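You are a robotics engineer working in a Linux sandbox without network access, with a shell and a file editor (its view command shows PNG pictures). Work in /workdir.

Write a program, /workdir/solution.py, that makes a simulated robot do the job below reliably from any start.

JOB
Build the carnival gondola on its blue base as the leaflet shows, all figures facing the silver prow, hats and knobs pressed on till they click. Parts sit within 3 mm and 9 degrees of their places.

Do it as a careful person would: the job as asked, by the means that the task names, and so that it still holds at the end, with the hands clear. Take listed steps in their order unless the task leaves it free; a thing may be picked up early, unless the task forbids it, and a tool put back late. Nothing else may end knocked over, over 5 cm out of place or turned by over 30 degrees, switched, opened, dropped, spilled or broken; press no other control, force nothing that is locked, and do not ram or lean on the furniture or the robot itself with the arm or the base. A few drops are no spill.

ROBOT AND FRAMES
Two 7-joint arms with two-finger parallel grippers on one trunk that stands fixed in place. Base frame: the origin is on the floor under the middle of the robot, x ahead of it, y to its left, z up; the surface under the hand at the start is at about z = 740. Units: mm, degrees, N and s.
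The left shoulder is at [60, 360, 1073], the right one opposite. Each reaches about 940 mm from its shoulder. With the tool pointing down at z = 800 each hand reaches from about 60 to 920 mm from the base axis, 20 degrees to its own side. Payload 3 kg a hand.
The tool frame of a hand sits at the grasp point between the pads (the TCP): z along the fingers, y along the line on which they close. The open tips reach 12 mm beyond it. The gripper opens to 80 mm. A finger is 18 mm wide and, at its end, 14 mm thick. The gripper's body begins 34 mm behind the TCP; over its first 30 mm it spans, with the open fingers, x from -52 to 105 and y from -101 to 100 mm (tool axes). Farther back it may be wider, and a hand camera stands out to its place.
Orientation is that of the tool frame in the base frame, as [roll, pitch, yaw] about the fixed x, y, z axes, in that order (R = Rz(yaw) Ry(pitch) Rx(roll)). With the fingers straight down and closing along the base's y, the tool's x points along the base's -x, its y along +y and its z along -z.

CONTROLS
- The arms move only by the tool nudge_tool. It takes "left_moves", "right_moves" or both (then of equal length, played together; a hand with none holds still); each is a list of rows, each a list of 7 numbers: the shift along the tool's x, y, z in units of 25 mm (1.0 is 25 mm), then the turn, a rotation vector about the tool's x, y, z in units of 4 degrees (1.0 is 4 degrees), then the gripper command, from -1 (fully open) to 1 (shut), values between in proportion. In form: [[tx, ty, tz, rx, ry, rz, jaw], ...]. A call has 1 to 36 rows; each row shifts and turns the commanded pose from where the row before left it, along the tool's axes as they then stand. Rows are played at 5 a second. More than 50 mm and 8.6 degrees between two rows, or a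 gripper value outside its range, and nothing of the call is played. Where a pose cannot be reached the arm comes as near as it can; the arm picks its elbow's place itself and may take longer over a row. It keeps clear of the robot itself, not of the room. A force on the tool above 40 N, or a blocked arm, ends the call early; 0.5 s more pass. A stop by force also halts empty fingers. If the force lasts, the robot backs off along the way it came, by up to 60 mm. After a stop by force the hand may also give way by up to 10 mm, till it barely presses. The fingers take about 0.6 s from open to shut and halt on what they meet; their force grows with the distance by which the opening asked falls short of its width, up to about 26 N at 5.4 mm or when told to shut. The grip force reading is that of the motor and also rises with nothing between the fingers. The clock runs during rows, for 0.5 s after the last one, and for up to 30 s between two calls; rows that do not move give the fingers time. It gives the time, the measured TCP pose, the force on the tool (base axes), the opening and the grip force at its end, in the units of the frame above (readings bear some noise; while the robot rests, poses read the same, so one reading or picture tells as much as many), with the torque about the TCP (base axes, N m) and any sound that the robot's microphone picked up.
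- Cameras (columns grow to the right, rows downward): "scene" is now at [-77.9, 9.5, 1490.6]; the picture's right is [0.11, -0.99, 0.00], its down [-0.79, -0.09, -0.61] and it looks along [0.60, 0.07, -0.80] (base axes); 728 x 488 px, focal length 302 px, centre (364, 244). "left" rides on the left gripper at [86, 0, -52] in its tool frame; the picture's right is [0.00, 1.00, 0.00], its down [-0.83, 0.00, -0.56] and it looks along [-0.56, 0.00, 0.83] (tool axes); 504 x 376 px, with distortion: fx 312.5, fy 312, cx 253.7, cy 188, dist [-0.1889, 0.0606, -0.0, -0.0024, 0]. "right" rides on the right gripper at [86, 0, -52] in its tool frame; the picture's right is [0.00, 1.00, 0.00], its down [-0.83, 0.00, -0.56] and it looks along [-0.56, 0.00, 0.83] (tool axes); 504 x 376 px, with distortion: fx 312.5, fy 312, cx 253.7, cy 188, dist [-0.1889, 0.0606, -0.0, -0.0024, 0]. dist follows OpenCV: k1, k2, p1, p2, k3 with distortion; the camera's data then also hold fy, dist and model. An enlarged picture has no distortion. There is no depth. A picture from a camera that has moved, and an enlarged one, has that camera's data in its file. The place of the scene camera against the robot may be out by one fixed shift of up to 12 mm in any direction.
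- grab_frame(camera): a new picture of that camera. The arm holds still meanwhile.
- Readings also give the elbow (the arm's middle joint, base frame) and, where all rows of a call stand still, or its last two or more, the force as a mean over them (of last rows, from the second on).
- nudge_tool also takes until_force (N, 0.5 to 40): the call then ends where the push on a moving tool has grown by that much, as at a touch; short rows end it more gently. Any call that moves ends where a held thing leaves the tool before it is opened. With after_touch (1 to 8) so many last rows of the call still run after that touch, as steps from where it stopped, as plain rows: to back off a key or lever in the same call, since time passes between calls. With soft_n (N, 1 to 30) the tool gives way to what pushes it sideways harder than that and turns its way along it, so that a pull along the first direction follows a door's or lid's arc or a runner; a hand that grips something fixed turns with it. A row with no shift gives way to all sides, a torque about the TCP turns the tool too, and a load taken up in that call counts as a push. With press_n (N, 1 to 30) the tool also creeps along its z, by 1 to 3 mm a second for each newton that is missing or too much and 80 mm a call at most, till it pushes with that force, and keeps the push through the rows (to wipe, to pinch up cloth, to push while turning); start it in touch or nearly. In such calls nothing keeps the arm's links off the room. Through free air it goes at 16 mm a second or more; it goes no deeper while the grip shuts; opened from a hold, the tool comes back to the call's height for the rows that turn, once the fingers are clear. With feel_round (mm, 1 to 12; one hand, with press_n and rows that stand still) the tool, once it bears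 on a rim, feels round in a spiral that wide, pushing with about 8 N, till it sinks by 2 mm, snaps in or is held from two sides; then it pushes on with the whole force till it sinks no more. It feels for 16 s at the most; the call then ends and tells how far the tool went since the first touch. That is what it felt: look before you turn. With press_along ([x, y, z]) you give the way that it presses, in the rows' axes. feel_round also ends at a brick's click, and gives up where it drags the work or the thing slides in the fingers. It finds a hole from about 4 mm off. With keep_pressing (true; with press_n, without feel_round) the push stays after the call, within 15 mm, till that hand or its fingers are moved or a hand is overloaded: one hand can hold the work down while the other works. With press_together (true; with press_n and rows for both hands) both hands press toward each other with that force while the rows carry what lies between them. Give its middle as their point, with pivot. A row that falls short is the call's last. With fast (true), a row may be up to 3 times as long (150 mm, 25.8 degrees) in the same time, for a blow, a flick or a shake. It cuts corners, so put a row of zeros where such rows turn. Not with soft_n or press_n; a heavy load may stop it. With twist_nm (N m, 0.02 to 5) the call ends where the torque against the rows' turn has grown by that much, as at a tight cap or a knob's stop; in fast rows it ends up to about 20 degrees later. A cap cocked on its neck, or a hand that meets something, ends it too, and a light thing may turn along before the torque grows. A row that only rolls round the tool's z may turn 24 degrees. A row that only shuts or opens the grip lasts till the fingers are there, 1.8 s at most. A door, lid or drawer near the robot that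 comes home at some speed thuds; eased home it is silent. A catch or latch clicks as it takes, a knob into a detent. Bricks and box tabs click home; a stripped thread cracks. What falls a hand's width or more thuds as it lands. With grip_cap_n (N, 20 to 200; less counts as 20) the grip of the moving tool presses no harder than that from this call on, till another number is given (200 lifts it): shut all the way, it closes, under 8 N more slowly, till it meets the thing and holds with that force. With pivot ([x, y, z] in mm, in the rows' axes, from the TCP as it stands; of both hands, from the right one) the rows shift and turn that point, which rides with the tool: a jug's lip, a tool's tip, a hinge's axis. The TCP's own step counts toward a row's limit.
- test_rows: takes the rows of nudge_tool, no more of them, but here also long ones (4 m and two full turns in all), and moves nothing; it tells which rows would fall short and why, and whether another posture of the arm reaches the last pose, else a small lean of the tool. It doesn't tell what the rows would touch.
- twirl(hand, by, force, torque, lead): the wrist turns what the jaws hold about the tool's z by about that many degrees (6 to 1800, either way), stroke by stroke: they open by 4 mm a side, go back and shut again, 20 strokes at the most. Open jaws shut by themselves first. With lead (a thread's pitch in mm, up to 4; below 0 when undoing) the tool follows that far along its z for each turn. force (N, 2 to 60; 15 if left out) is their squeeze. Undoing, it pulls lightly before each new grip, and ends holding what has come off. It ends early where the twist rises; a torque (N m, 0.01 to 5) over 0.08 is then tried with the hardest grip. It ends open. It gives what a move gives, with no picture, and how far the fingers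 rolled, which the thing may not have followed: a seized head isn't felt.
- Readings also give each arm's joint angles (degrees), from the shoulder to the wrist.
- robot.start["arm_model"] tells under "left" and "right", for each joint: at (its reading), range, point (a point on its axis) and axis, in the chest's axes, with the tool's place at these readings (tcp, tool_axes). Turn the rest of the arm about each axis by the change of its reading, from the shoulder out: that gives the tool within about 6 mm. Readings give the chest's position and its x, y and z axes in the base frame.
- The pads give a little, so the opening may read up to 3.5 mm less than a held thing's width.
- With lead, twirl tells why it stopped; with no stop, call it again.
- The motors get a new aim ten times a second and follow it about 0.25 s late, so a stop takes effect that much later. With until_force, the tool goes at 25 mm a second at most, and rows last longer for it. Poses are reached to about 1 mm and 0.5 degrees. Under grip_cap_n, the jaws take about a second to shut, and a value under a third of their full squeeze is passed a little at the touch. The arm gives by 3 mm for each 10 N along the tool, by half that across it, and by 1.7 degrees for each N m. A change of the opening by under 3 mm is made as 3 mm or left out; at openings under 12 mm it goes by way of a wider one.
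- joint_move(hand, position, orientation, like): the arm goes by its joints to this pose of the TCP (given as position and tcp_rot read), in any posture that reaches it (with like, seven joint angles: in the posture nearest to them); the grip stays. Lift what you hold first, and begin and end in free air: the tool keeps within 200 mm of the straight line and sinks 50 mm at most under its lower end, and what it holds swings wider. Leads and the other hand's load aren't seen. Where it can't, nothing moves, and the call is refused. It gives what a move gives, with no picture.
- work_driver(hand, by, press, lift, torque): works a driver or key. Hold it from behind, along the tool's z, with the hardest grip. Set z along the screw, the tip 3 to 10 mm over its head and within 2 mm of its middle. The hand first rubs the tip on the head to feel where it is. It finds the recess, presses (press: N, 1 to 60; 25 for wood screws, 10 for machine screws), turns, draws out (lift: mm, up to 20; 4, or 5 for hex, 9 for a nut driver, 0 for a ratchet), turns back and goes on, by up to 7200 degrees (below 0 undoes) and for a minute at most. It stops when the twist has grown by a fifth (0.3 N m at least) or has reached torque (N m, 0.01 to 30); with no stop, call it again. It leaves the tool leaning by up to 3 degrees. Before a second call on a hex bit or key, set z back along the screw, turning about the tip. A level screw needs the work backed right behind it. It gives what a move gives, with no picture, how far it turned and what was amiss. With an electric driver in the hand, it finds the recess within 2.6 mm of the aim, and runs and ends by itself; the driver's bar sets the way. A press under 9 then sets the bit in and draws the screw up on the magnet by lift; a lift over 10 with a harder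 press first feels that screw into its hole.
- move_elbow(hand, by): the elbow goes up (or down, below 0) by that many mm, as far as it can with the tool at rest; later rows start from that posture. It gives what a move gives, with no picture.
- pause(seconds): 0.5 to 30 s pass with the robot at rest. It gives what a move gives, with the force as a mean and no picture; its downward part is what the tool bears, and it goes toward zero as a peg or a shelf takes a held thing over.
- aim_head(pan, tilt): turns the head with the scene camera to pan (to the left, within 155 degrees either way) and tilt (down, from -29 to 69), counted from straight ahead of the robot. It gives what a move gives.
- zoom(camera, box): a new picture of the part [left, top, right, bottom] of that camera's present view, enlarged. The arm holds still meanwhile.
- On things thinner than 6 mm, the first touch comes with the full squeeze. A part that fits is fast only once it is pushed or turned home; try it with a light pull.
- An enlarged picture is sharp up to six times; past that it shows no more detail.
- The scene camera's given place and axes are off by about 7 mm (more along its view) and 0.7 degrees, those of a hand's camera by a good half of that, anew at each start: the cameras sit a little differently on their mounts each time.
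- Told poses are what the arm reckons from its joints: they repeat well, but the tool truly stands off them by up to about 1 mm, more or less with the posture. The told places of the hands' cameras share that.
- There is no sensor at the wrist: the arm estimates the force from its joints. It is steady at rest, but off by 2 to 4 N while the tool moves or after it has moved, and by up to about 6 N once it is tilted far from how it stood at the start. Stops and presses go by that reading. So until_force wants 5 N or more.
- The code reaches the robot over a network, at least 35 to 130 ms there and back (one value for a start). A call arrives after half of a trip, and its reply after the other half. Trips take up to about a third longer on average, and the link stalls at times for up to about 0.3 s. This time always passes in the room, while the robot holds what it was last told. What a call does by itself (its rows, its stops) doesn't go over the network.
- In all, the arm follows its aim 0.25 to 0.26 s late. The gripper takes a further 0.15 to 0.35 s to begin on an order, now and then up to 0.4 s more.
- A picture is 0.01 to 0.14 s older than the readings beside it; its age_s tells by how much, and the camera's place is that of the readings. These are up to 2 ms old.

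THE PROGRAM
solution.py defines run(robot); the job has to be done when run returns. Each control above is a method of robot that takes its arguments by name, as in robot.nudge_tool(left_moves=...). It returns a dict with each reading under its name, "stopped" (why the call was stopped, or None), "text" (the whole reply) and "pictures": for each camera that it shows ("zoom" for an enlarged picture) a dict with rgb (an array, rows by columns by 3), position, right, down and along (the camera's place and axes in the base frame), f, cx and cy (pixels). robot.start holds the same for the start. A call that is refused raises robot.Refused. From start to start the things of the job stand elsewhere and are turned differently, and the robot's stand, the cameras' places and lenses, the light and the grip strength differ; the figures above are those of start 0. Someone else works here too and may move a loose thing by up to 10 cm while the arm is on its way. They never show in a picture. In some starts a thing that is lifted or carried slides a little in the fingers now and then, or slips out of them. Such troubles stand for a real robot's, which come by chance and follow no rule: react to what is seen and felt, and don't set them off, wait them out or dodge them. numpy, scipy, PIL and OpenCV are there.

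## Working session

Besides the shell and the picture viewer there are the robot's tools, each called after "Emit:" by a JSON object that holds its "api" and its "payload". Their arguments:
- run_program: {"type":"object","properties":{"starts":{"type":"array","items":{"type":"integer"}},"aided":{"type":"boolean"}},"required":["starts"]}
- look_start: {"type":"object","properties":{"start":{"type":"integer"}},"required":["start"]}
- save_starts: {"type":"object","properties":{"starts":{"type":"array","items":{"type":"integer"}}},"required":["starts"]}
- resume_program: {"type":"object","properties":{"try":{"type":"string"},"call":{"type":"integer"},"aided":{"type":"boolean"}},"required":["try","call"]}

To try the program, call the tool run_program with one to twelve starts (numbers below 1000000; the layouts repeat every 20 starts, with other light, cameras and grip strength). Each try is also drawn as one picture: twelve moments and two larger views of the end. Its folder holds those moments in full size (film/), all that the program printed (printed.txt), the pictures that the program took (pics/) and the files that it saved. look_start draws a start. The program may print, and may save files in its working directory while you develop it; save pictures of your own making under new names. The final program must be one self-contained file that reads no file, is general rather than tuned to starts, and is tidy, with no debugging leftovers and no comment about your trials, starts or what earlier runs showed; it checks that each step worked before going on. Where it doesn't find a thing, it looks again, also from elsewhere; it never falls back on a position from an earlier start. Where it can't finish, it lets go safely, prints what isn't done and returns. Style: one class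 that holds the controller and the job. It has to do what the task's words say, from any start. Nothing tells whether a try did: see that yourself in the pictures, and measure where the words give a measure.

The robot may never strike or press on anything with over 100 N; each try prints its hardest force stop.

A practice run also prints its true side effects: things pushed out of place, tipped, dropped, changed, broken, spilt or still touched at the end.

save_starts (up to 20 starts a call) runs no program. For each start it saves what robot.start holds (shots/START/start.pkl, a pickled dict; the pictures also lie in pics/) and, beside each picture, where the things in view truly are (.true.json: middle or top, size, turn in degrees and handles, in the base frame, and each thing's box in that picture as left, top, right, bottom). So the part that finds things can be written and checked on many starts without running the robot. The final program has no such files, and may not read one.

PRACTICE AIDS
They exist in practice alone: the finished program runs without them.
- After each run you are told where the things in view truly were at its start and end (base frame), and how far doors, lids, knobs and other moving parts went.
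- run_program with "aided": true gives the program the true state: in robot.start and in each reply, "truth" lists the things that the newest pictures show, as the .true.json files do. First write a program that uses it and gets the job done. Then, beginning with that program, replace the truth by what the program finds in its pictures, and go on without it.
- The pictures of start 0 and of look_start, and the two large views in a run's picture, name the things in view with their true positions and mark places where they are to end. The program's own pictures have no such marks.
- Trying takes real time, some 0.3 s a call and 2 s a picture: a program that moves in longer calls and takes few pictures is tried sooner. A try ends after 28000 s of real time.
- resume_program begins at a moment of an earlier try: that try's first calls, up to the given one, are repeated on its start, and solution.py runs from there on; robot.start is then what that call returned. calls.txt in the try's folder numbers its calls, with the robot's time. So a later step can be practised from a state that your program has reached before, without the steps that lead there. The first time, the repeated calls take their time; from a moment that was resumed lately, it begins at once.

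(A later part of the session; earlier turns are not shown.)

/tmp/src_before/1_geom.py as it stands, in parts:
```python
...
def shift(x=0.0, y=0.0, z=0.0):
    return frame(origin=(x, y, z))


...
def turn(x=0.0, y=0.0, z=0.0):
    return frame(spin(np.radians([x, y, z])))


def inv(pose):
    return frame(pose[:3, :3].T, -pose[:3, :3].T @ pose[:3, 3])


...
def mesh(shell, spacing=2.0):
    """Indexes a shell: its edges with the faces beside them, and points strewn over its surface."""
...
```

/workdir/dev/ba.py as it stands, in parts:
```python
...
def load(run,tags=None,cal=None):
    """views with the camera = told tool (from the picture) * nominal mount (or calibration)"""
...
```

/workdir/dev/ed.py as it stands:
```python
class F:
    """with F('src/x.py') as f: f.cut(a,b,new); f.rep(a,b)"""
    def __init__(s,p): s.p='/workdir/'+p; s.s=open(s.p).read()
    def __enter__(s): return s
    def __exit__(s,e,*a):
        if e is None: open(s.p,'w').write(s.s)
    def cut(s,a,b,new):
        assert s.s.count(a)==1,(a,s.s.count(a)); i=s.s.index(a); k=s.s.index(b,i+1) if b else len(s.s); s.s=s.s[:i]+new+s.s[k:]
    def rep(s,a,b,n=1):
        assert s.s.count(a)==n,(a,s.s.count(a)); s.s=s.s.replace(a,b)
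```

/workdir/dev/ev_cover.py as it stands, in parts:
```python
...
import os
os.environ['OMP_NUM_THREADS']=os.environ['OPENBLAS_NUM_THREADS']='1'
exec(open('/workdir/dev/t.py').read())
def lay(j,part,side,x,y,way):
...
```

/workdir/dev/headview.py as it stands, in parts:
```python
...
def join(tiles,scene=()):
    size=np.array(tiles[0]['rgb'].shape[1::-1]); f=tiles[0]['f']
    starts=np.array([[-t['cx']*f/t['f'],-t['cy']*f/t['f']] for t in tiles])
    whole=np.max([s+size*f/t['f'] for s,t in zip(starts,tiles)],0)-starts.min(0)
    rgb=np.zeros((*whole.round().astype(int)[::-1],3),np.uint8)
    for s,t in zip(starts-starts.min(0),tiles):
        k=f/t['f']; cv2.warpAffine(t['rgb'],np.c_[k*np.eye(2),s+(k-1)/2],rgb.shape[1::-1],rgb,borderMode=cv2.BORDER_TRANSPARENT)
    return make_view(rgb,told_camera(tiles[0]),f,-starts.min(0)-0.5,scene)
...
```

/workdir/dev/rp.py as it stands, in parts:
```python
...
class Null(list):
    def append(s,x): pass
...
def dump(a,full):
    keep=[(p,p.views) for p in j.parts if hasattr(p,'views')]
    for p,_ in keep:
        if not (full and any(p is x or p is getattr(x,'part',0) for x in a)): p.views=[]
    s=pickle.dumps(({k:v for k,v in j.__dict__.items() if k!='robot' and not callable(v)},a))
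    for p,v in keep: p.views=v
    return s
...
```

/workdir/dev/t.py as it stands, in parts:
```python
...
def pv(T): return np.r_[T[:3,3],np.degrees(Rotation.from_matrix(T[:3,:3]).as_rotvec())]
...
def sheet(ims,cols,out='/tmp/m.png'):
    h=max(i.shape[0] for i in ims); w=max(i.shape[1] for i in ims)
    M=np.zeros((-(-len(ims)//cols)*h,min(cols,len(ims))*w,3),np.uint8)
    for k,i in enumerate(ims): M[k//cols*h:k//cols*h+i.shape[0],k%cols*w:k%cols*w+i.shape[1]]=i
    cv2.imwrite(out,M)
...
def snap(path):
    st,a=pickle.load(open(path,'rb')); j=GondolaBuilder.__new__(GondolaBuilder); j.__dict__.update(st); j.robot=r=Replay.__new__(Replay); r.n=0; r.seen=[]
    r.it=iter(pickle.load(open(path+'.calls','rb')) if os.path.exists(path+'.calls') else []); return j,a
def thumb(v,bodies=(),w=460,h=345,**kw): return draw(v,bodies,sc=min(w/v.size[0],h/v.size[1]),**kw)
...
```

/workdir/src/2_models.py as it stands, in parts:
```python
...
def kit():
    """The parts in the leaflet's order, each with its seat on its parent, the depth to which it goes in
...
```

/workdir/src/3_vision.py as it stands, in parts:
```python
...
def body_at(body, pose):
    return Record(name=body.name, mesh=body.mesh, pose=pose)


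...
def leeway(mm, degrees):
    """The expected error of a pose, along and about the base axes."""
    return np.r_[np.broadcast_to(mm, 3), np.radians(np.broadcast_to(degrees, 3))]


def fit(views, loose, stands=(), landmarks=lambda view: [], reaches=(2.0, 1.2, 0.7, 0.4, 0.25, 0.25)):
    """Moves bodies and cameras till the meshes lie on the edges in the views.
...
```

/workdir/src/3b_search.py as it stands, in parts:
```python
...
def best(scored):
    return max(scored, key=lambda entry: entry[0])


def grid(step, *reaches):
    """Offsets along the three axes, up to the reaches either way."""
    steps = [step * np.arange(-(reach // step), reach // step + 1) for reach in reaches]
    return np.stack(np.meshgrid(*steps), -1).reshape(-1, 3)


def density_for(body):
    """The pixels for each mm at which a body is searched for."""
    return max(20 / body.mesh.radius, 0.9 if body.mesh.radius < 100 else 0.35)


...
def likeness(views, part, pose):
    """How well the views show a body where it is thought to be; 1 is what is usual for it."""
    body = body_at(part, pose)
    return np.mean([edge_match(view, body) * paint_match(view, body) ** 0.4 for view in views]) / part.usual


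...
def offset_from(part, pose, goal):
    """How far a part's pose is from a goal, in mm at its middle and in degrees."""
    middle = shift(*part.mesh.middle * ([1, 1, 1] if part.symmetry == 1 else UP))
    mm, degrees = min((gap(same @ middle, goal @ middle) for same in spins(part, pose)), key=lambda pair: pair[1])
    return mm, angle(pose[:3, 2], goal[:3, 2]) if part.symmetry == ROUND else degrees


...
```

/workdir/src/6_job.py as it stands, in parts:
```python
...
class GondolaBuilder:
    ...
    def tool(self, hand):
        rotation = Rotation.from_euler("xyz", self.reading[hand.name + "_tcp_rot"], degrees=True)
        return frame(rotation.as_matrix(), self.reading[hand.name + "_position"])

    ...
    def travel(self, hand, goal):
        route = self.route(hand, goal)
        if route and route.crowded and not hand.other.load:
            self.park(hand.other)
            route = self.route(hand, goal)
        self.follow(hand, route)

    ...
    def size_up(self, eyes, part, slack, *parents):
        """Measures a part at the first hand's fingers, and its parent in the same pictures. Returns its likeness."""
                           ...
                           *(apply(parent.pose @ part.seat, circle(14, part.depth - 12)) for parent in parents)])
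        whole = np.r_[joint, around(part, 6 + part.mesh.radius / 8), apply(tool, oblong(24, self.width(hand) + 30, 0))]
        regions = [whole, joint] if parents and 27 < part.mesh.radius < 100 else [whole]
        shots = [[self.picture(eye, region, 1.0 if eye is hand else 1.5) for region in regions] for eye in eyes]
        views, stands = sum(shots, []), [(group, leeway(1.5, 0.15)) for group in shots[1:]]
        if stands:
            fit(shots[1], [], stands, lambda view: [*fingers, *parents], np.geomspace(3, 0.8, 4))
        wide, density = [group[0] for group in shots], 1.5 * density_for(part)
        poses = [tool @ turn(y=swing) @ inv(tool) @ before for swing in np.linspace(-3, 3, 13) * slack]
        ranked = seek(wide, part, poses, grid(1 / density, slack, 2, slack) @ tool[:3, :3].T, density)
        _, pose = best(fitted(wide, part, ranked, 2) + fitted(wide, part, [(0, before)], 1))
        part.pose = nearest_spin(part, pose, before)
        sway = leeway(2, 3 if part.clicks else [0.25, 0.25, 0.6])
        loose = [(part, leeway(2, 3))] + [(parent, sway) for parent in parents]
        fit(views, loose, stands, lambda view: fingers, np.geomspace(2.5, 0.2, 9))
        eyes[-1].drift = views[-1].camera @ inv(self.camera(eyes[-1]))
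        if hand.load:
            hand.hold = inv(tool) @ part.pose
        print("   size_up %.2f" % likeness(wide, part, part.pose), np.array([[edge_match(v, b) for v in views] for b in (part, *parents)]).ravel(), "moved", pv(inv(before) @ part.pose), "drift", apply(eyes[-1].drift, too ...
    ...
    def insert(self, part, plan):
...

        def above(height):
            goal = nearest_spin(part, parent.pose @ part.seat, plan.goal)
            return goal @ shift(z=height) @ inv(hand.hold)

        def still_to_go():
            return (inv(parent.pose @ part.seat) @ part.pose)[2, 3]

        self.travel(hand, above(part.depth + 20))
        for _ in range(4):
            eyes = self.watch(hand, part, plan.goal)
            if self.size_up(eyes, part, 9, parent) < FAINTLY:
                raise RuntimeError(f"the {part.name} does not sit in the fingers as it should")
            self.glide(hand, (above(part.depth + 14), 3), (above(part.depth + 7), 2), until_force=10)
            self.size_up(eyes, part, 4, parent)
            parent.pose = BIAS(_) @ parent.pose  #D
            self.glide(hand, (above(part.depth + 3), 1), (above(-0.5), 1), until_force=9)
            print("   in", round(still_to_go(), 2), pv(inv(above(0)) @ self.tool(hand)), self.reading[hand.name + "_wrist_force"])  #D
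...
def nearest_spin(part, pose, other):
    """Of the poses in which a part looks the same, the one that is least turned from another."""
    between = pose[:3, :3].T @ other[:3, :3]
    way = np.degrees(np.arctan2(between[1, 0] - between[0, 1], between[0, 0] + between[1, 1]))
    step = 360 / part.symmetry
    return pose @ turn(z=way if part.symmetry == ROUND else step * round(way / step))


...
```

```bash
cd /workdir && cat > dev/ev_size.py <<'P'
"""python dev/ev_size.py glob : runs size_up of src on snapshots"""
import os; os.environ['OMP_NUM_THREADS']=os.environ['OPENBLAS_NUM_THREADS']='1'
exec(open('/workdir/dev/t.py').read())
IM=[]
def SHOW(views,bodies,label=''): IM.extend(thumb(v,bodies[:1],label=label) for v in views)
for f in sorted(sum((glob.glob(g) for g in sys.argv[1:]),[])):
    j,a=snap(f)
    if a[2]<9 and os.environ.get('FIRST'): continue
    print(f[10:],a[2],end=' '); t=time.process_time()
    try: j.size_up(*a)
    except (Exception,End) as e: print('EXC',repr(e))
    print('      cpu %.1f'%(time.process_time()-t))
if len(IM)<=16: sheet(IM,4)
P
python dev/ev_size.py '/tmp/snap/033_start244/*curl*.pkl' | cut -c1-200; grep -n -A8 "PLAN curl" runs/033_start244/log.txt | cut -c1-250
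```

```text
033_start244/0162_size_up_curl_hull.pkl 9    size_up 0.52 [0.64 0.69 0.24 0.28 0.59 0.7  0.53 0.62] moved [-3.5  -0.05 -0.72  0.35  2.36  0.74] drift [ 0.11 -0.13 -0.25] rel [-3.08 -0.96 33.16  0.77  
      cpu 1.4
033_start244/0168_size_up_curl_hull.pkl 4    size_up 0.53 [0.66 0.72 0.24 0.27 0.67 0.73 0.61 0.63] moved [-0.04 -0.    0.   -0.02  0.02 -0.05] drift [ 0.66 -0.54 -0.11] rel [ 0.1   0.26 20.82  0.13  
      cpu 1.4
033_start244/0176_size_up_curl_hull.pkl 9    size_up 0.94 [0.79 0.86 0.69 0.74 0.66 0.76 0.44 0.53] moved [ 4.06 -0.16 -6.11 -0.13 -2.86 -0.02] drift [-3.71 -4.72 -2.4 ] rel [ 7.56 -1.44 23.14 -1.32 -
      cpu 1.4
033_start244/0182_size_up_curl_hull.pkl 4    size_up 0.99 [0.81 0.87 0.72 0.75 0.68 0.8  0.53 0.59] moved [-0.17  0.04  0.2  -0.07 -0.   -0.5 ] drift [-3.09 -4.05 -2.25] rel [ 2.05 -1.03 20.14 -0.51  
      cpu 1.4
033_start244/0190_size_up_curl_hull.pkl 4    size_up 0.99 [0.82 0.85 0.73 0.76 0.69 0.83 0.54 0.58] moved [ 2.03 -0.99  2.72 -0.69  1.66  0.03] drift [-0.14 -0.92  0.77] rel [ 0.01  0.13  0.18 -0.09  
      cpu 1.3
42:PLAN curl direct right 0.43 24 24 tilts [15, 15] call 141
43-   pregrasp 1.08 [ 0.37 -0.13  0.4 ]
44-   grip 4.0 4 [ 0.09  0.2  -0.05 -0.03 -0.11  0.13]
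45-   size_up 0.52 [0.64 0.69 0.24 0.28 0.59 0.7  0.53 0.62] moved [-3.5  -0.05 -0.72  0.35  2.36  0.74] drift [ 0.11 -0.13 -0.25] rel [-3.08 -0.96 33.16  0.77  2.36  0.58] par [-0.51  0.52  0.01 -0.46  0.08 -0.02]
46-   size_up 0.53 [0.66 0.72 0.24 0.27 0.67 0.73 0.61 0.63] moved [-0.04 -0.    0.   -0.02  0.02 -0.05] drift [ 0.66 -0.54 -0.11] rel [ 0.1   0.26 20.82  0.13  0.1   0.07] par [-0.22  0.69 -0.14 -0.53  0.26 -0.16]
47-   # 174 nudge_tool ["stopped in row 14 (right hand): the force on the tool changed by as much as was asked; the commanded pose now lies on the row's line, as far along as the tool got"]
48-   in 16.01 [  3.61  -0.75 -15.65   0.25  -0.11  -0.03] [0.2, -0.1, 3.9]
49-   size_up 0.94 [0.79 0.86 0.69 0.74 0.66 0.76 0.44 0.53] moved [ 4.06 -0.16 -6.11 -0.13 -2.86 -0.02] drift [-3.71 -4.72 -2.4 ] rel [ 7.56 -1.44 23.14 -1.32 -1.91  0.43] par [-1.41  0.93 -0.94  0.33 -0.59 -0.45]
50-   size_up 0.99 [0.81 0.87 0.72 0.75 0.68 0.8  0.53 0.59] moved [-0.17  0.04  0.2  -0.07 -0.   -0.5 ] drift [-3.09 -4.05 -2.25] rel [ 2.05 -1.03 20.14 -0.51  0.47 -0.37] par [-1.41  1.1  -1.36  0.43 -1.08 -0.61]
```

View /tmp/m.png

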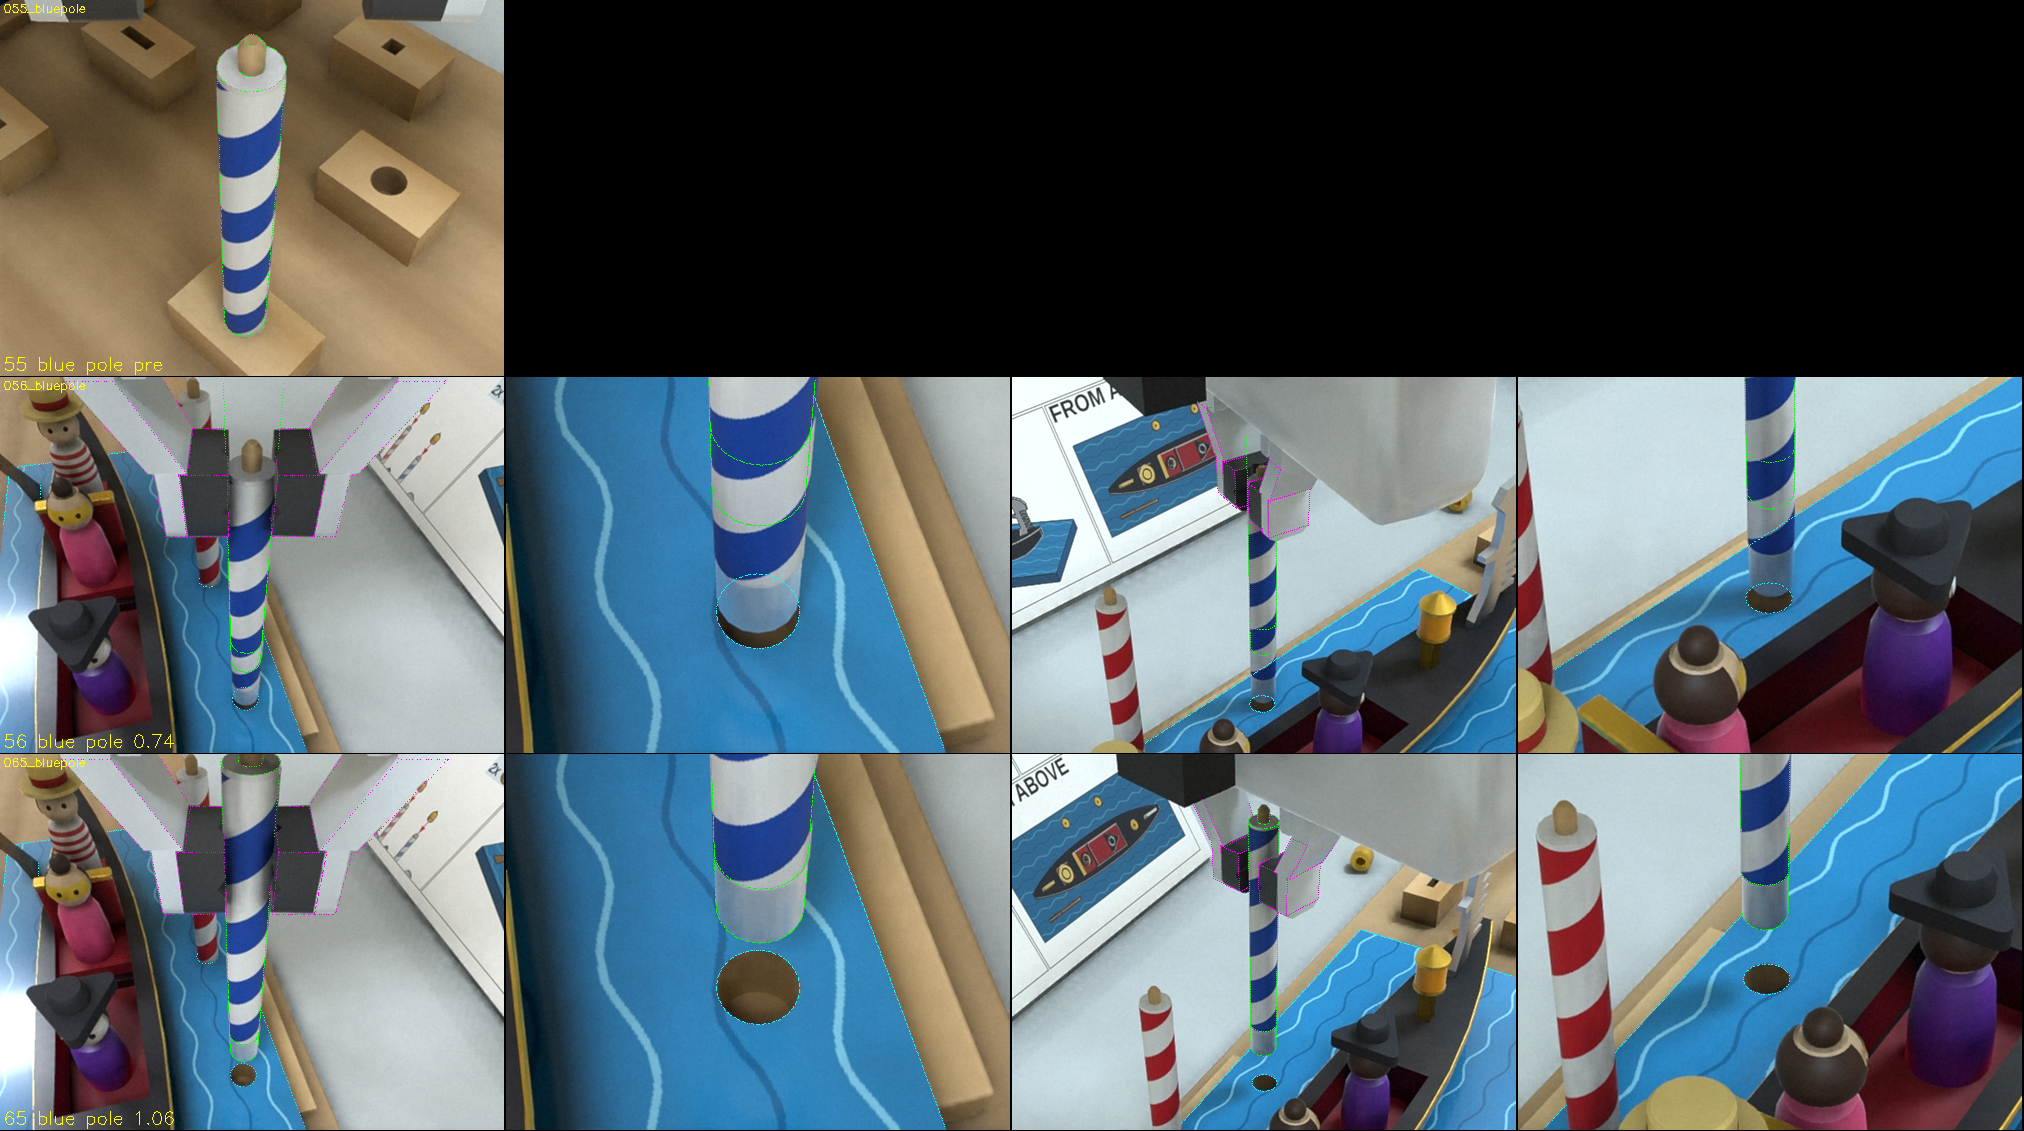

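```bash
cd /workdir && cat > /tmp/dbg.py <<'P'
import os; os.environ['OMP_NUM_THREADS']=os.environ['OPENBLAS_NUM_THREADS']='1'
exec(open('/workdir/dev/t.py').read())
IM=[]
def SHOW(views,bodies,label=''): IM.extend(thumb(v,bodies[:1],label=label,gain=1.3) for v in views)
_seek=seek; _fitted=fitted
for f in sys.argv[1:]:
    j,a=snap(f); before=a[1].pose
    def seek(*x):
        r=_seek(*x)
        for s,p in r[:8]: print('  seek %.3f'%s,pv(inv(before)@p))
        return r
    def fitted(*x):
        r=_fitted(*x)
        for s,p in r: print('  fit %.3f'%s,pv(inv(before)@p))
        return r
    j.size_up(*a)
sheet(IM,4)
P
python /tmp/dbg.py /tmp/snap/033_start244/0162_size_up_curl_hull.pkl /tmp/snap/033_start244/0176_size_up_curl_hull.pkl | cut -c1-200
```

```text
  seek 0.547 [-1.39  0.   -3.43 -0.   -0.   -0.  ]
  seek 0.540 [ 0.39 -0.   -3.84 -0.01 -4.5  -0.  ]
  seek 0.529 [-2.07  0.01 -3.96  0.01  4.5   0.  ]
  seek 0.522 [-5.97  0.01 -3.51  0.02  9.    0.  ]
  seek 0.494 [-8.53  0.02 -4.71  0.03 13.5   0.  ]
  seek 0.473 [-11.93   0.03  -5.08   0.04  18.     0.  ]
  seek 0.470 [ 3.62 -0.01 -6.62 -0.02 -9.   -0.  ]
  seek 0.425 [  2.32  -0.01   1.99  -0.03 -13.5   -0.  ]
  fit 0.833 [-3.38  1.53 -2.72  0.02 -0.77 -1.52]
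  fit 0.402 [  1.83  -0.02   3.64   0.34 -11.87  -1.16]
  fit 0.833 [-3.09  1.51 -2.94  0.22 -0.59 -1.51]
   size_up 0.52 [0.64 0.69 0.24 0.28 0.59 0.7  0.53 0.62] moved [-3.5  -0.05 -0.72  0.35  2.36  0.74] drift [ 0.11 -0.13 -0.25] rel [-3.08 -0.96 33.16  0.77  2.36  0.58] par [-0.51  0.52  0.01 -0.46  
  seek 0.576 [ 0.93 -0.02 -0.49 -0.   -0.   -0.  ]
  seek 0.567 [ 5.53 -0.11 -4.9  -0.07 -4.5   0.02]
  seek 0.561 [-0.71  0.01 -0.27  0.07  4.5  -0.02]
  seek 0.550 [ 3.23 -0.06 -1.83 -0.13 -9.    0.05]
  seek 0.539 [ 0.2   0.72 -2.85  0.13  9.   -0.05]
  seek 0.514 [-5.87  0.06 -4.97  0.2  13.5  -0.07]
  seek 0.508 [  7.17  -0.11  -1.15  -0.2  -13.5    0.07]
  seek 0.470 [ 10.06  -0.16  -2.02  -0.26 -18.     0.09]
  fit 0.835 [ 0.61  1.41 -2.76  0.05 -2.59 -1.5 ]
  fit 0.962 [ 4.05 -0.09 -5.38 -0.09 -2.41 -0.24]
  fit 0.553 [-0.3  -0.12  0.19  0.02  0.79  0.21]
   size_up 0.94 [0.79 0.86 0.69 0.74 0.66 0.76 0.44 0.53] moved [ 4.06 -0.16 -6.11 -0.13 -2.86 -0.02] drift [-3.71 -4.72 -2.4 ] rel [ 7.56 -1.44 23.14 -1.32 -1.91  0.43] par [-1.41  0.93 -0.94  0.33 -
```

View /tmp/m.png

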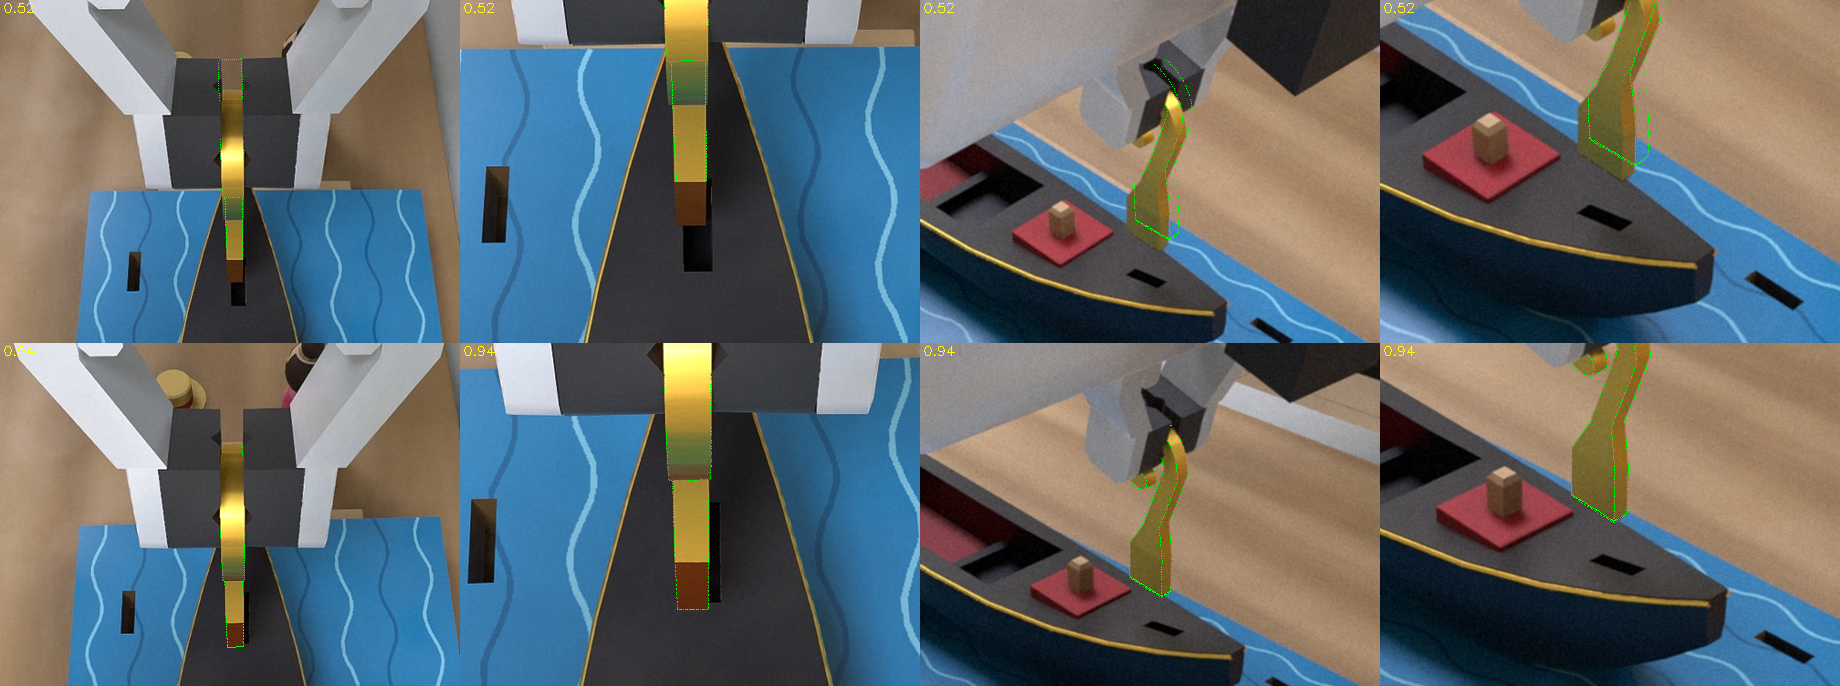

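```bash
cd /workdir && cat > dev/mk_slide.py <<'P'
"""collects (wide views, part, tool, before, result) of first looks from /tmp/snap -> /tmp/slide.pkl"""
import os; os.environ['OMP_NUM_THREADS']=os.environ['OPENBLAS_NUM_THREADS']='1'
exec(open('/workdir/dev/t.py').read())
_seek=seek; D=[]
for f in sorted(glob.glob('/tmp/snap/*/*size_up*.pkl')):
    j,a=snap(f)
    if a[2]<9: continue
    part=a[1]; before=part.pose; got=[]
    def seek(views,*x):
        got.append([Record(**{**{k:x for k,x in vars(v).items() if k not in('eye','grippers')},'scene':[body_at(b,b.pose) for b in v.scene if b.pose is not None]}) for v in views]); return _seek(views,*x)
    so=sys.stdout; sys.stdout=open(os.devnull,'w')
    try: s=j.size_up(*a)
    except (Exception,End) as e: s=None
    sys.stdout=so
    if got and s: D.append((f[10:-4],got[0],part.name,j.tool(a[0][0]),before,part.pose,s)); print(f[10:],round(s,2),len(got[0]))
pickle.dump(D,open('/tmp/slide.pkl','wb'))
P
timeout 570 python dev/mk_slide.py; ls -la /tmp/slide.pkl
```

```text
032_start231/0142_size_up_hull_base.pkl 0.95 2
032_start231/0178_size_up_curl_hull.pkl 1.05 2
032_start231/0192_size_up_curl_hull.pkl 1.06 2
032_start231/0230_size_up_comb_hull.pkl 0.95 2
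032_start231/0267_size_up_seat_hull.pkl 0.92 2
032_start231/0305_size_up_lantern_hull.pkl 0.94 2
032_start231/0340_size_up_gondolier_hull.pkl 0.85 2
032_start231/0371_size_up_lady_seat.pkl 0.94 2
032_start231/0405_size_up_gentleman_hull.pkl 0.92 2
032_start231/0435_size_up_strawhat_gondolier.pkl 0.96 2
032_start231/0549_size_up_blackhat.pkl 0.88 2
032_start231/0567_size_up_blackhat_gentleman.pkl 0.83 2
032_start231/0606_size_up_oar_base.pkl 0.87 2
032_start231/0644_size_up_redpole.pkl 0.93 2
032_start231/0663_size_up_redpole_base.pkl 0.74 2
032_start231/0677_size_up_redpole_base.pkl 0.86 2
032_start231/0691_size_up_redpole_base.pkl 0.82 2
032_start231/0705_size_up_redpole_base.pkl 0.85 2
033_start244/0128_size_up_hull_base.pkl 0.96 2
033_start244/0162_size_up_curl_hull.pkl 0.52 2
033_start244/0176_size_up_curl_hull.pkl 0.94 2
033_start244/0210_size_up_comb_hull.pkl 0.93 2
033_start248/0264_size_up_hull_base.pkl 0.96 2
033_start248/0297_size_up_curl_hull.pkl 1.01 2
033_start248/0331_size_up_comb_hull.pkl 0.93 2
033_start248/0371_size_up_seat_hull.pkl 0.98 2
033_start248/0410_size_up_lantern_hull.pkl 0.95 2
033_start248/0442_size_up_gondolier_hull.pkl 0.92 2
033_start248/0469_size_up_lady_seat.pkl 0.99 2
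033_start248/0504_size_up_gentleman_hull.pkl 0.89 2
033_start248/0536_size_up_strawhat_gondolier.pkl 1.07 2
033_start248/0575_size_up_blackhat_gentleman.pkl 1.02 2
033_start248/0617_size_up_oar_base.pkl 0.81 2
033_start248/0631_size_up_oar_base.pkl 0.8 2
033_start248/0645_size_up_oar_base.pkl 0.8 2
033_start248/0659_size_up_oar_base.pkl 0.83 2
033_start248/0698_size_up_redpole_base.pkl 1.08 2
033_start248/0732_size_up_bluepole_base.pkl 0.74 2
033_start248/0746_size_up_bluepole_base.pkl 0.75 2
033_start248/0760_size_up_bluepole_base.pkl 0.8 2
033_start248/0774_size_up_bluepole_base.pkl 0.72 2
033_start248/0828_size_up_bluepole_base.pkl 1.06 2
033_start248/0891_size_up_firstknob_redpole.pkl 0.98 2
033_start248/0950_size_up_secondknob_bluepole.pkl 1.0 2
-rw-r--r-- 1 agent agent 181377175 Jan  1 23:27 /tmp/slide.pkl
```

```bash
cd /workdir && cat > dev/ev_slide.py <<'P'
"""variants of the in-hand search on real and simulated slides"""
import os; os.environ['OMP_NUM_THREADS']=os.environ['OPENBLAS_NUM_THREADS']='1'
exec(open('/workdir/dev/t.py').read())
D=pickle.load(open('/tmp/slide.pkl','rb')); K={p.name:p for p in kit()}
def fitted2(views,part,ranked,count,mm=5):
    kept=[]
    for _,pose in ranked:
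        if len(kept)==count: break
        if all(np.any(np.greater(offset_from(part,pose,o),(mm,22))) for o in kept): kept.append(pose)
    found=[]
    for pose in kept:
        g=body_at(part,pose); fit(views,[(g,leeway(4,12))],reaches=np.geomspace(2.5/density_for(part),.25,9)); found.append((likeness(views,part,g.pose),g.pose))
    return found
def old(wide,part,tool,before,slack=9):
    density=1.5*density_for(part)
    poses=[tool@turn(y=s)@inv(tool)@before for s in np.linspace(-3,3,13)*slack]
    ranked=seek(wide,part,poses,grid(1/density,slack,2,slack)@tool[:3,:3].T,density)
    return best(fitted(wide,part,ranked,2)+fitted(wide,part,[(0,before)],1))
def new(sags,reach,count,F,**kw):
    def f(wide,part,tool,before,slack=9):
        density=1.5*density_for(part)
        poses=[shift(z=-g)@tool@turn(y=s)@inv(tool)@before for s in np.linspace(-3,3,13)*slack for g in sags]
        ranked=seek(wide,part,poses,grid(1/density,reach,2,reach)@tool[:3,:3].T,density)
        return best(F(wide,part,ranked,count,**kw)+F(wide,part,[(0,before)],1))
    return f
V={'old':old,'A':new((0,7,14),9,4,fitted),'B':new((0,7,14),9,4,fitted2),'C':new((0,6,12,18),4.5,4,fitted2),'D':new((0,6,12,18),4.5,4,fitted),'E':new((0,7,14),6,5,fitted)}
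mode=sys.argv[1]; names=sys.argv[2:]
R=np.random.default_rng(0); ok={n:[] for n in names}; cpu=dict.fromkeys(names,0)
for name,wide,pn,tool,before,res,s in D:
    part=K[pn]
    if mode=='real':
        if s>.8 and 'pole' not in name: continue
        for n in names:
            sc,p=V[n](wide,part,tool,before); print(name,n,'%.2f'%sc,pv(inv(before)@nearest_spin(part,p,before)))
    elif s>=.8 and '231/06' not in name and '231/07' not in name and '0760' not in name:
        for d in (R.uniform(0,8),R.uniform(8,18)):
            if d>part.mesh.radius*.6: continue
            b=shift(z=d)@tool@turn(y=R.normal(0,5))@inv(tool)@res; o=[]
            for n in names:
                t=time.process_time(); sc,p=V[n](wide,part,tool,b); cpu[n]+=time.process_time()-t
                e=offset_from(part,p,res); ok[n].append(e[0]<2 and e[1]<4); o.append('%s %.2f %.1f %.0f%s'%(n,sc,*e,'' if ok[n][-1] else ' XX'))
            if 'XX' in ''.join(o): print(name,'%.0f'%d,' | '.join(o),flush=True)
if mode!='real': print({n:(sum(v),len(v),round(cpu[n]/len(v),1)) for n,v in ok.items()})
P
(timeout 570 python dev/ev_slide.py real old A B C > /tmp/o1.txt & timeout 570 python dev/ev_slide.py sim old A B C > /tmp/o2.txt; wait); cat /tmp/o1.txt /tmp/o2.txt
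```

```text
032_start231/0644_size_up_redpole old 0.94 [-0.14 -0.81  1.1   0.12 -0.24 -0.  ]
032_start231/0644_size_up_redpole A 0.94 [-0.14 -0.81  1.1   0.12 -0.24 -0.  ]
032_start231/0644_size_up_redpole B 0.91 [-0.57 -1.11  1.51 -0.02  0.01 -0.  ]
032_start231/0644_size_up_redpole C 0.91 [-0.57 -1.11  1.51 -0.02  0.01 -0.  ]
032_start231/0663_size_up_redpole_base old 0.83 [0.86 0.21 5.09 0.07 0.13 0.  ]
032_start231/0663_size_up_redpole_base A 0.83 [0.86 0.21 5.09 0.07 0.13 0.  ]
032_start231/0663_size_up_redpole_base B 0.67 [ 0.77  0.28 -0.61  0.12  0.04 -0.  ]
032_start231/0663_size_up_redpole_base C 0.72 [0.74 0.23 4.53 0.05 0.08 0.  ]
032_start231/0677_size_up_redpole_base old 0.97 [ 0.83 -0.13 -0.09 -0.02 -0.31 -0.  ]
032_start231/0677_size_up_redpole_base A 0.97 [ 1.24 -0.05  0.01 -0.02 -0.3  -0.  ]
032_start231/0677_size_up_redpole_base B 0.81 [ 0.71 -0.05 -1.16  0.02 -0.29 -0.  ]
032_start231/0677_size_up_redpole_base C 0.86 [ 0.71 -0.06 -1.17 -0.02 -0.28 -0.  ]
032_start231/0691_size_up_redpole_base old 0.94 [ 0.82  0.21  0.21  0.19 -0.22 -0.  ]
032_start231/0691_size_up_redpole_base A 0.94 [ 0.88  0.22  0.21  0.19 -0.22 -0.  ]
032_start231/0691_size_up_redpole_base B 0.79 [ 0.25  0.24 -0.83  0.11 -0.24 -0.  ]
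032_start231/0691_size_up_redpole_base C 0.80 [ 0.26  0.24 -0.83  0.15 -0.25 -0.  ]
032_start231/0705_size_up_redpole_base old 0.93 [ 1.26 -0.06 -0.31  0.1  -0.57 -0.  ]
032_start231/0705_size_up_redpole_base A 0.92 [ 1.22 -0.08 -0.22  0.11 -0.6  -0.  ]
032_start231/0705_size_up_redpole_base B 0.82 [ 0.95  0.1  -1.34  0.1  -0.82 -0.  ]
032_start231/0705_size_up_redpole_base C 0.82 [ 0.95  0.1  -1.34  0.1  -0.82 -0.  ]
033_start244/0162_size_up_curl_hull old 0.83 [-3.38  1.53 -2.72  0.02 -0.77 -1.52]
033_start244/0162_size_up_curl_hull A 0.93 [ 0.44 -0.   -6.55  0.12 -0.62 -0.49]
033_start244/0162_size_up_curl_hull B 0.91 [ 0.53 -0.03 -6.56  0.07 -0.75 -0.37]
033_start244/0162_size_up_curl_hull C 0.91 [ 0.52 -0.03 -6.56  0.07 -0.75 -0.38]
033_start248/0698_size_up_redpole_base old 1.11 [-0.38  0.41 -0.48  0.15  0.16 -0.  ]
033_start248/0698_size_up_redpole_base A 1.11 [-0.38  0.41 -0.48  0.15  0.16 -0.  ]
033_start248/0698_size_up_redpole_base B 1.08 [-0.49  0.39 -0.5   0.06  0.    0.  ]
033_start248/0698_size_up_redpole_base C 1.08 [-0.49  0.39 -0.5   0.06  0.    0.  ]
033_start248/0732_size_up_bluepole_base old 0.83 [-0.06  0.05  6.45 -0.13  0.07  0.  ]
033_start248/0732_size_up_bluepole_base A 1.05 [ -0.09  -0.28 -16.05  -0.02   0.09  -0.  ]
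033_start248/0732_size_up_bluepole_base B 1.03 [ -0.2   -0.3  -15.91  -0.09   0.2    0.  ]
033_start248/0732_size_up_bluepole_base C 1.02 [ -0.2   -0.29 -15.93  -0.09   0.2    0.  ]
033_start248/0746_size_up_bluepole_base old 0.82 [ 0.55 -0.02  1.47  0.15  0.1  -0.  ]
033_start248/0746_size_up_bluepole_base A 0.82 [ 0.55 -0.02  1.47  0.15  0.1  -0.  ]
033_start248/0746_size_up_bluepole_base B 0.76 [ 0.29  0.25  0.17  1.1   0.35 -0.  ]
033_start248/0746_size_up_bluepole_base C 0.76 [0.29 0.25 0.17 1.1  0.35 0.  ]
033_start248/0760_size_up_bluepole_base old 0.89 [ 1.09  0.96 -3.71  0.33 -0.78 -0.  ]
033_start248/0760_size_up_bluepole_base A 0.92 [  1.09   0.45 -14.52   0.41  -0.76  -0.  ]
033_start248/0760_size_up_bluepole_base B 0.81 [  1.12   0.66 -14.66   0.49  -0.75  -0.  ]
033_start248/0760_size_up_bluepole_base C 0.83 [  1.08   0.75 -14.57   0.44  -0.74  -0.  ]
033_start248/0774_size_up_bluepole_base old 0.71 [ 0.53  0.76  0.38  1.32  0.02 -0.  ]
033_start248/0774_size_up_bluepole_base A 0.76 [  0.85   0.69 -12.55   0.21  -0.01   0.  ]
033_start248/0774_size_up_bluepole_base B 0.72 [ 0.53  0.42 -0.26  0.42  0.02  0.  ]
033_start248/0774_size_up_bluepole_base C 0.72 [ 0.53  0.42 -0.26  0.42  0.02  0.  ]
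033_start248/0828_size_up_bluepole_base old 1.13 [ 1.   -0.33 -0.25 -0.18 -0.41 -0.  ]
033_start248/0828_size_up_bluepole_base A 1.13 [ 1.01 -0.35 -0.28 -0.16 -0.39 -0.  ]
033_start248/0828_size_up_bluepole_base B 1.03 [ 0.85 -0.29 -0.15 -0.22 -0.05 -0.  ]
033_start248/0828_size_up_bluepole_base C 1.03 [ 0.85 -0.29 -0.15 -0.22 -0.05 -0.  ]
033_start248/0891_size_up_firstknob_redpole old 0.98 [-0.25  0.25  0.14 -0.32  0.77  0.  ]
033_start248/0891_size_up_firstknob_redpole A 0.97 [-0.27  0.27  0.15 -0.18  0.73  0.  ]
033_start248/0891_size_up_firstknob_redpole B 0.97 [-0.24  0.25  0.15 -0.28  0.71 -0.  ]
033_start248/0891_size_up_firstknob_redpole C 0.97 [-0.24  0.25  0.15 -0.28  0.71 -0.  ]
033_start248/0950_size_up_secondknob_bluepole old 1.00 [-0.28 -0.6  -1.46 -1.01  0.69 -0.  ]
033_start248/0950_size_up_secondknob_bluepole A 1.00 [-0.28 -0.6  -1.46 -1.01  0.69 -0.  ]
033_start248/0950_size_up_secondknob_bluepole B 0.95 [-0.31 -0.63 -1.48 -0.8   0.75  0.  ]
033_start248/0950_size_up_secondknob_bluepole C 0.96 [-0.28 -0.65 -1.48 -0.87  0.67  0.  ]
032_start231/0178_size_up_curl_hull 17 old 0.67 6.6 0 XX | A 1.07 1.1 0 | B 1.00 1.6 0 | C 1.00 1.6 0
032_start231/0192_size_up_curl_hull 4 old 1.06 1.7 0 | A 1.06 1.7 0 | B 1.01 2.1 0 XX | C 1.01 2.1 0 XX
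032_start231/0192_size_up_curl_hull 17 old 0.91 5.3 0 XX | A 1.06 1.6 0 | B 1.01 2.1 0 XX | C 1.01 2.1 0 XX
032_start231/0340_size_up_gondolier_hull 12 old 0.58 4.6 1 XX | A 0.85 0.2 0 | B 0.73 0.0 0 | C 0.72 0.0 0
032_start231/0371_size_up_lady_seat 15 old 0.47 6.9 36 XX | A 0.94 0.1 0 | B 0.94 0.1 1 | C 0.94 0.1 1
033_start244/0176_size_up_curl_hull 16 old 0.55 5.5 7 XX | A 0.96 0.7 0 | B 0.90 0.7 1 | C 0.90 0.7 1
033_start244/0210_size_up_comb_hull 11 old 0.62 2.2 2 XX | A 0.94 0.5 0 | B 0.89 0.4 0 | C 0.89 0.4 0
033_start248/0331_size_up_comb_hull 10 old 0.68 2.2 1 XX | A 0.93 0.3 0 | B 0.87 0.4 1 | C 0.87 0.4 1
033_start248/0371_size_up_seat_hull 14 old 0.34 6.3 10 XX | A 1.01 0.2 0 | B 0.98 0.1 0 | C 0.98 0.1 0
033_start248/0631_size_up_oar_base 13 old 0.75 1.3 2 | A 0.54 1.5 3 | B 0.45 4.0 3 XX | C 0.45 4.0 3 XX
033_start248/0659_size_up_oar_base 8 old 0.72 0.9 3 | A 0.54 4.0 3 XX | B 0.45 4.3 3 XX | C 0.64 1.7 4
033_start248/0698_size_up_redpole_base 15 old 1.03 14.1 0 XX | A 1.13 0.1 0 | B 1.04 0.2 0 | C 1.06 0.1 0
033_start248/0828_size_up_bluepole_base 17 old 1.06 9.9 0 XX | A 1.12 0.6 0 | B 0.98 0.3 0 | C 1.01 0.2 0
{'old': (np.int64(48), 58, 0.5), 'A': (np.int64(57), 58, 1.0), 'B': (np.int64(54), 58, 1.0), 'C': (np.int64(55), 58, 1.1)}
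```

```bash
cd /workdir && python - <<'P'
exec(open('dev/ed.py').read())
with F('dev/ev_slide.py') as f:
    f.rep("def new(sags,reach,count,F,**kw):","def new(sags,reach,count,F,n=13,**kw):")
    f.rep("for s in np.linspace(-3,3,13)*slack for g in sags]","for s in np.linspace(-3,3,n)*slack for g in sags]")
    f.rep("V={'old':old,","V={'old':old,'F':new((0,7,14),9,4,fitted,19),'G':new((0,7,14),9,6,fitted),")
    f.rep("R=np.random.default_rng(0)","R=np.random.default_rng(int(os.environ.get('SEED',0)))")
P
(SEED=0 timeout 570 python dev/ev_slide.py sim A F G > /tmp/o1.txt & SEED=1 timeout 570 python dev/ev_slide.py sim old A F G > /tmp/o2.txt; wait); cat /tmp/o1.txt /tmp/o2.txt
```

```text
033_start248/0659_size_up_oar_base 8 A 0.54 4.0 3 XX | F 0.83 1.0 2 | G 0.54 4.0 3 XX
{'A': (np.int64(57), 58, 1.0), 'F': (np.int64(58), 58, 1.1), 'G': (np.int64(57), 58, 1.2)}
032_start231/0142_size_up_hull_base 18 old 0.31 16.0 9 XX | A 0.95 1.4 0 | F 0.97 1.4 0 | G 0.95 1.4 0
032_start231/0230_size_up_comb_hull 16 old 0.62 15.6 2 XX | A 0.99 0.3 0 | F 0.99 0.3 0 | G 0.99 0.3 0
032_start231/0340_size_up_gondolier_hull 15 old 0.52 7.8 1 XX | A 0.85 0.2 0 | F 0.85 0.2 0 | G 0.85 0.2 0
032_start231/0549_size_up_blackhat 9 old 0.73 7.1 1 XX | A 1.00 0.3 1 | F 1.00 0.3 1 | G 1.00 0.3 1
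033_start244/0128_size_up_hull_base 16 old 0.33 7.4 4 XX | A 0.79 2.9 0 XX | F 0.97 0.3 0 | G 0.79 2.9 0 XX
033_start244/0176_size_up_curl_hull 16 old 0.64 5.7 7 XX | A 0.97 0.8 1 | F 0.96 0.7 0 | G 0.97 0.8 1
033_start244/0210_size_up_comb_hull 2 old 0.94 0.5 0 | A 0.87 2.8 1 XX | F 0.94 0.5 0 | G 0.87 2.8 1 XX
033_start248/0297_size_up_curl_hull 15 old 0.55 6.1 13 XX | A 1.04 0.2 0 | F 1.04 0.2 0 | G 1.04 0.2 0
033_start248/0331_size_up_comb_hull 14 old 0.51 7.3 1 XX | A 0.93 0.3 0 | F 0.93 0.3 0 | G 0.93 0.3 0
033_start248/0371_size_up_seat_hull 13 old 0.72 3.6 0 XX | A 1.01 0.2 0 | F 1.01 0.1 0 | G 1.01 0.2 0
033_start248/0469_size_up_lady_seat 16 old 0.67 2.9 0 XX | A 1.00 0.1 1 | F 1.01 0.1 0 | G 1.00 0.1 1
033_start248/0631_size_up_oar_base 15 old 0.47 9.8 3 XX | A 0.78 0.8 2 | F 0.78 0.8 2 | G 0.78 0.8 2
033_start248/0645_size_up_oar_base 7 old 0.75 0.8 2 | A 0.44 2.1 3 XX | F 0.79 0.9 2 | G 0.44 2.1 3 XX
033_start248/0645_size_up_oar_base 14 old 0.49 3.0 1 XX | A 0.72 2.3 2 XX | F 0.79 0.9 2 | G 0.72 2.3 2 XX
{'old': (np.int64(45), 57, 0.5), 'A': (np.int64(53), 57, 1.0), 'F': (np.int64(57), 57, 1.1), 'G': (np.int64(53), 57, 1.1)}
```

```bash
cd /workdir && cp -r src /tmp/src_033 && python - <<'P'
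exec(open('dev/ed.py').read())
with F('src/6_job.py') as f:
    f.rep("""        poses = [tool @ turn(y=swing) @ inv(tool) @ before for swing in np.linspace(-3, 3, 13) * slack]
""","""        poses = [shift(z=-slide * slack) @ tool @ turn(y=swing * slack) @ inv(tool) @ before
                 for slide in (0, 0.8, 1.6) for swing in np.linspace(-3, 3, 19)]
""")
    f.rep("best(fitted(wide, part, ranked, 2) + fitted(wide, part, [(0, before)], 1))","best(fitted(wide, part, ranked, 4) + fitted(wide, part, [(0, before)], 1))")
    f.rep("""        self.travel(hand, above(part.depth + 20))
        for _ in range(4):""","""        self.travel(hand, above(part.depth + 20))
        for _ in range(6):""")
P
(timeout 570 python dev/ev_size.py '/tmp/snap/033_start248/*.pkl' > /tmp/o1.txt & timeout 570 python dev/ev_size.py '/tmp/snap/032_start231/*.pkl' '/tmp/snap/033_start244/*.pkl' > /tmp/o2.txt; wait)
cat > /tmp/cmp.py <<'P'
import re,numpy as np
np.set_printoptions(precision=1,suppress=True,linewidth=200)
new={}
for l in open('/tmp/o1.txt').readlines()+open('/tmp/o2.txt').readlines():
    if 'size_up ' in l: new.setdefault(l.split('/')[0],[]).append(l)
    if 'EXC' in l: print(l)
def p(l): return float(l.split('size_up ')[-1].split()[0]),np.array([float(x) for x in re.search(r'moved \[(.*?)\]',l).group(1).split()])
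for run,L in new.items():
    O=[l for l in open('/workdir/runs/%s/log.txt'%run) if 'size_up' in l]; n=0
    for a,b in zip(O,L):
        (s0,m0),(s1,m1)=p(a),p(b); n+=1
        if abs(s0-s1)>.04 or np.abs(m0-m1)[:3].max()>.4: print(b.split()[0],b.split()[1],s0,m0,'->',s1,m1)
    print(run,n)
P
python /tmp/cmp.py
```

```text
033_start248/0385_size_up_seat_hull.pkl 4 0.86 [ 0.1  0.4  0.1  0.8  0.  -0.6] -> 0.82 [-0.1  0.5  0.1  0.7  0.4 -0.2]
033_start248/0623_size_up_oar_base.pkl 4 0.69 [ 1.2  0.3  1.5  1.  -0.2  1. ] -> 0.77 [ 0.  -0.   0.  -0.1  0.  -0.1]
033_start248/0732_size_up_bluepole_base.pkl 9 0.74 [-0.1 -0.  10.7  0.1  0.1 -0.1] -> 0.96 [ -0.3  -0.4 -16.   -0.3   0.1  -4. ]
033_start248/0746_size_up_bluepole_base.pkl 9 0.75 [ 0.3 -0.3  1.   0.2  0.1  0.3] -> 1.01 [  0.   -0.6 -25.5   0.1   0.2  -1.5]
033_start248/0760_size_up_bluepole_base.pkl 9 0.8 [ 1.   0.6 -1.   0.4 -0.8  1.7] -> 0.82 [  0.8   0.2 -14.7   0.1  -0.6   0.9]
033_start248 59
032_start231/0669_size_up_redpole_base.pkl 4 0.73 [-0.1  0.1  6.6  0.  -0.1 -9.2] -> 0.83 [-0.1 -0.   6.5 -0.   0.1  2.6]
032_start231/0697_size_up_redpole_base.pkl 4 0.82 [-0.3 -0.   0.6  0.   0.3  6.8] -> 0.85 [ 0.2 -0.  -0.1  0.  -0.1 -3.9]
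032_start231/0711_size_up_redpole_base.pkl 4 0.84 [-1.9 -0.6  2.4 -0.2  0.5 -1.9] -> 0.86 [-1.7 -0.6  1.9 -0.1  0.4  9.4]
032_start231 45
033_start244/0168_size_up_curl_hull.pkl 4 0.53 [-0.  -0.   0.  -0.   0.  -0.1] -> 0.83 [ 4.2 -0.  -5.7 -0.2 -3.1 -1.1]
033_start244 11
```

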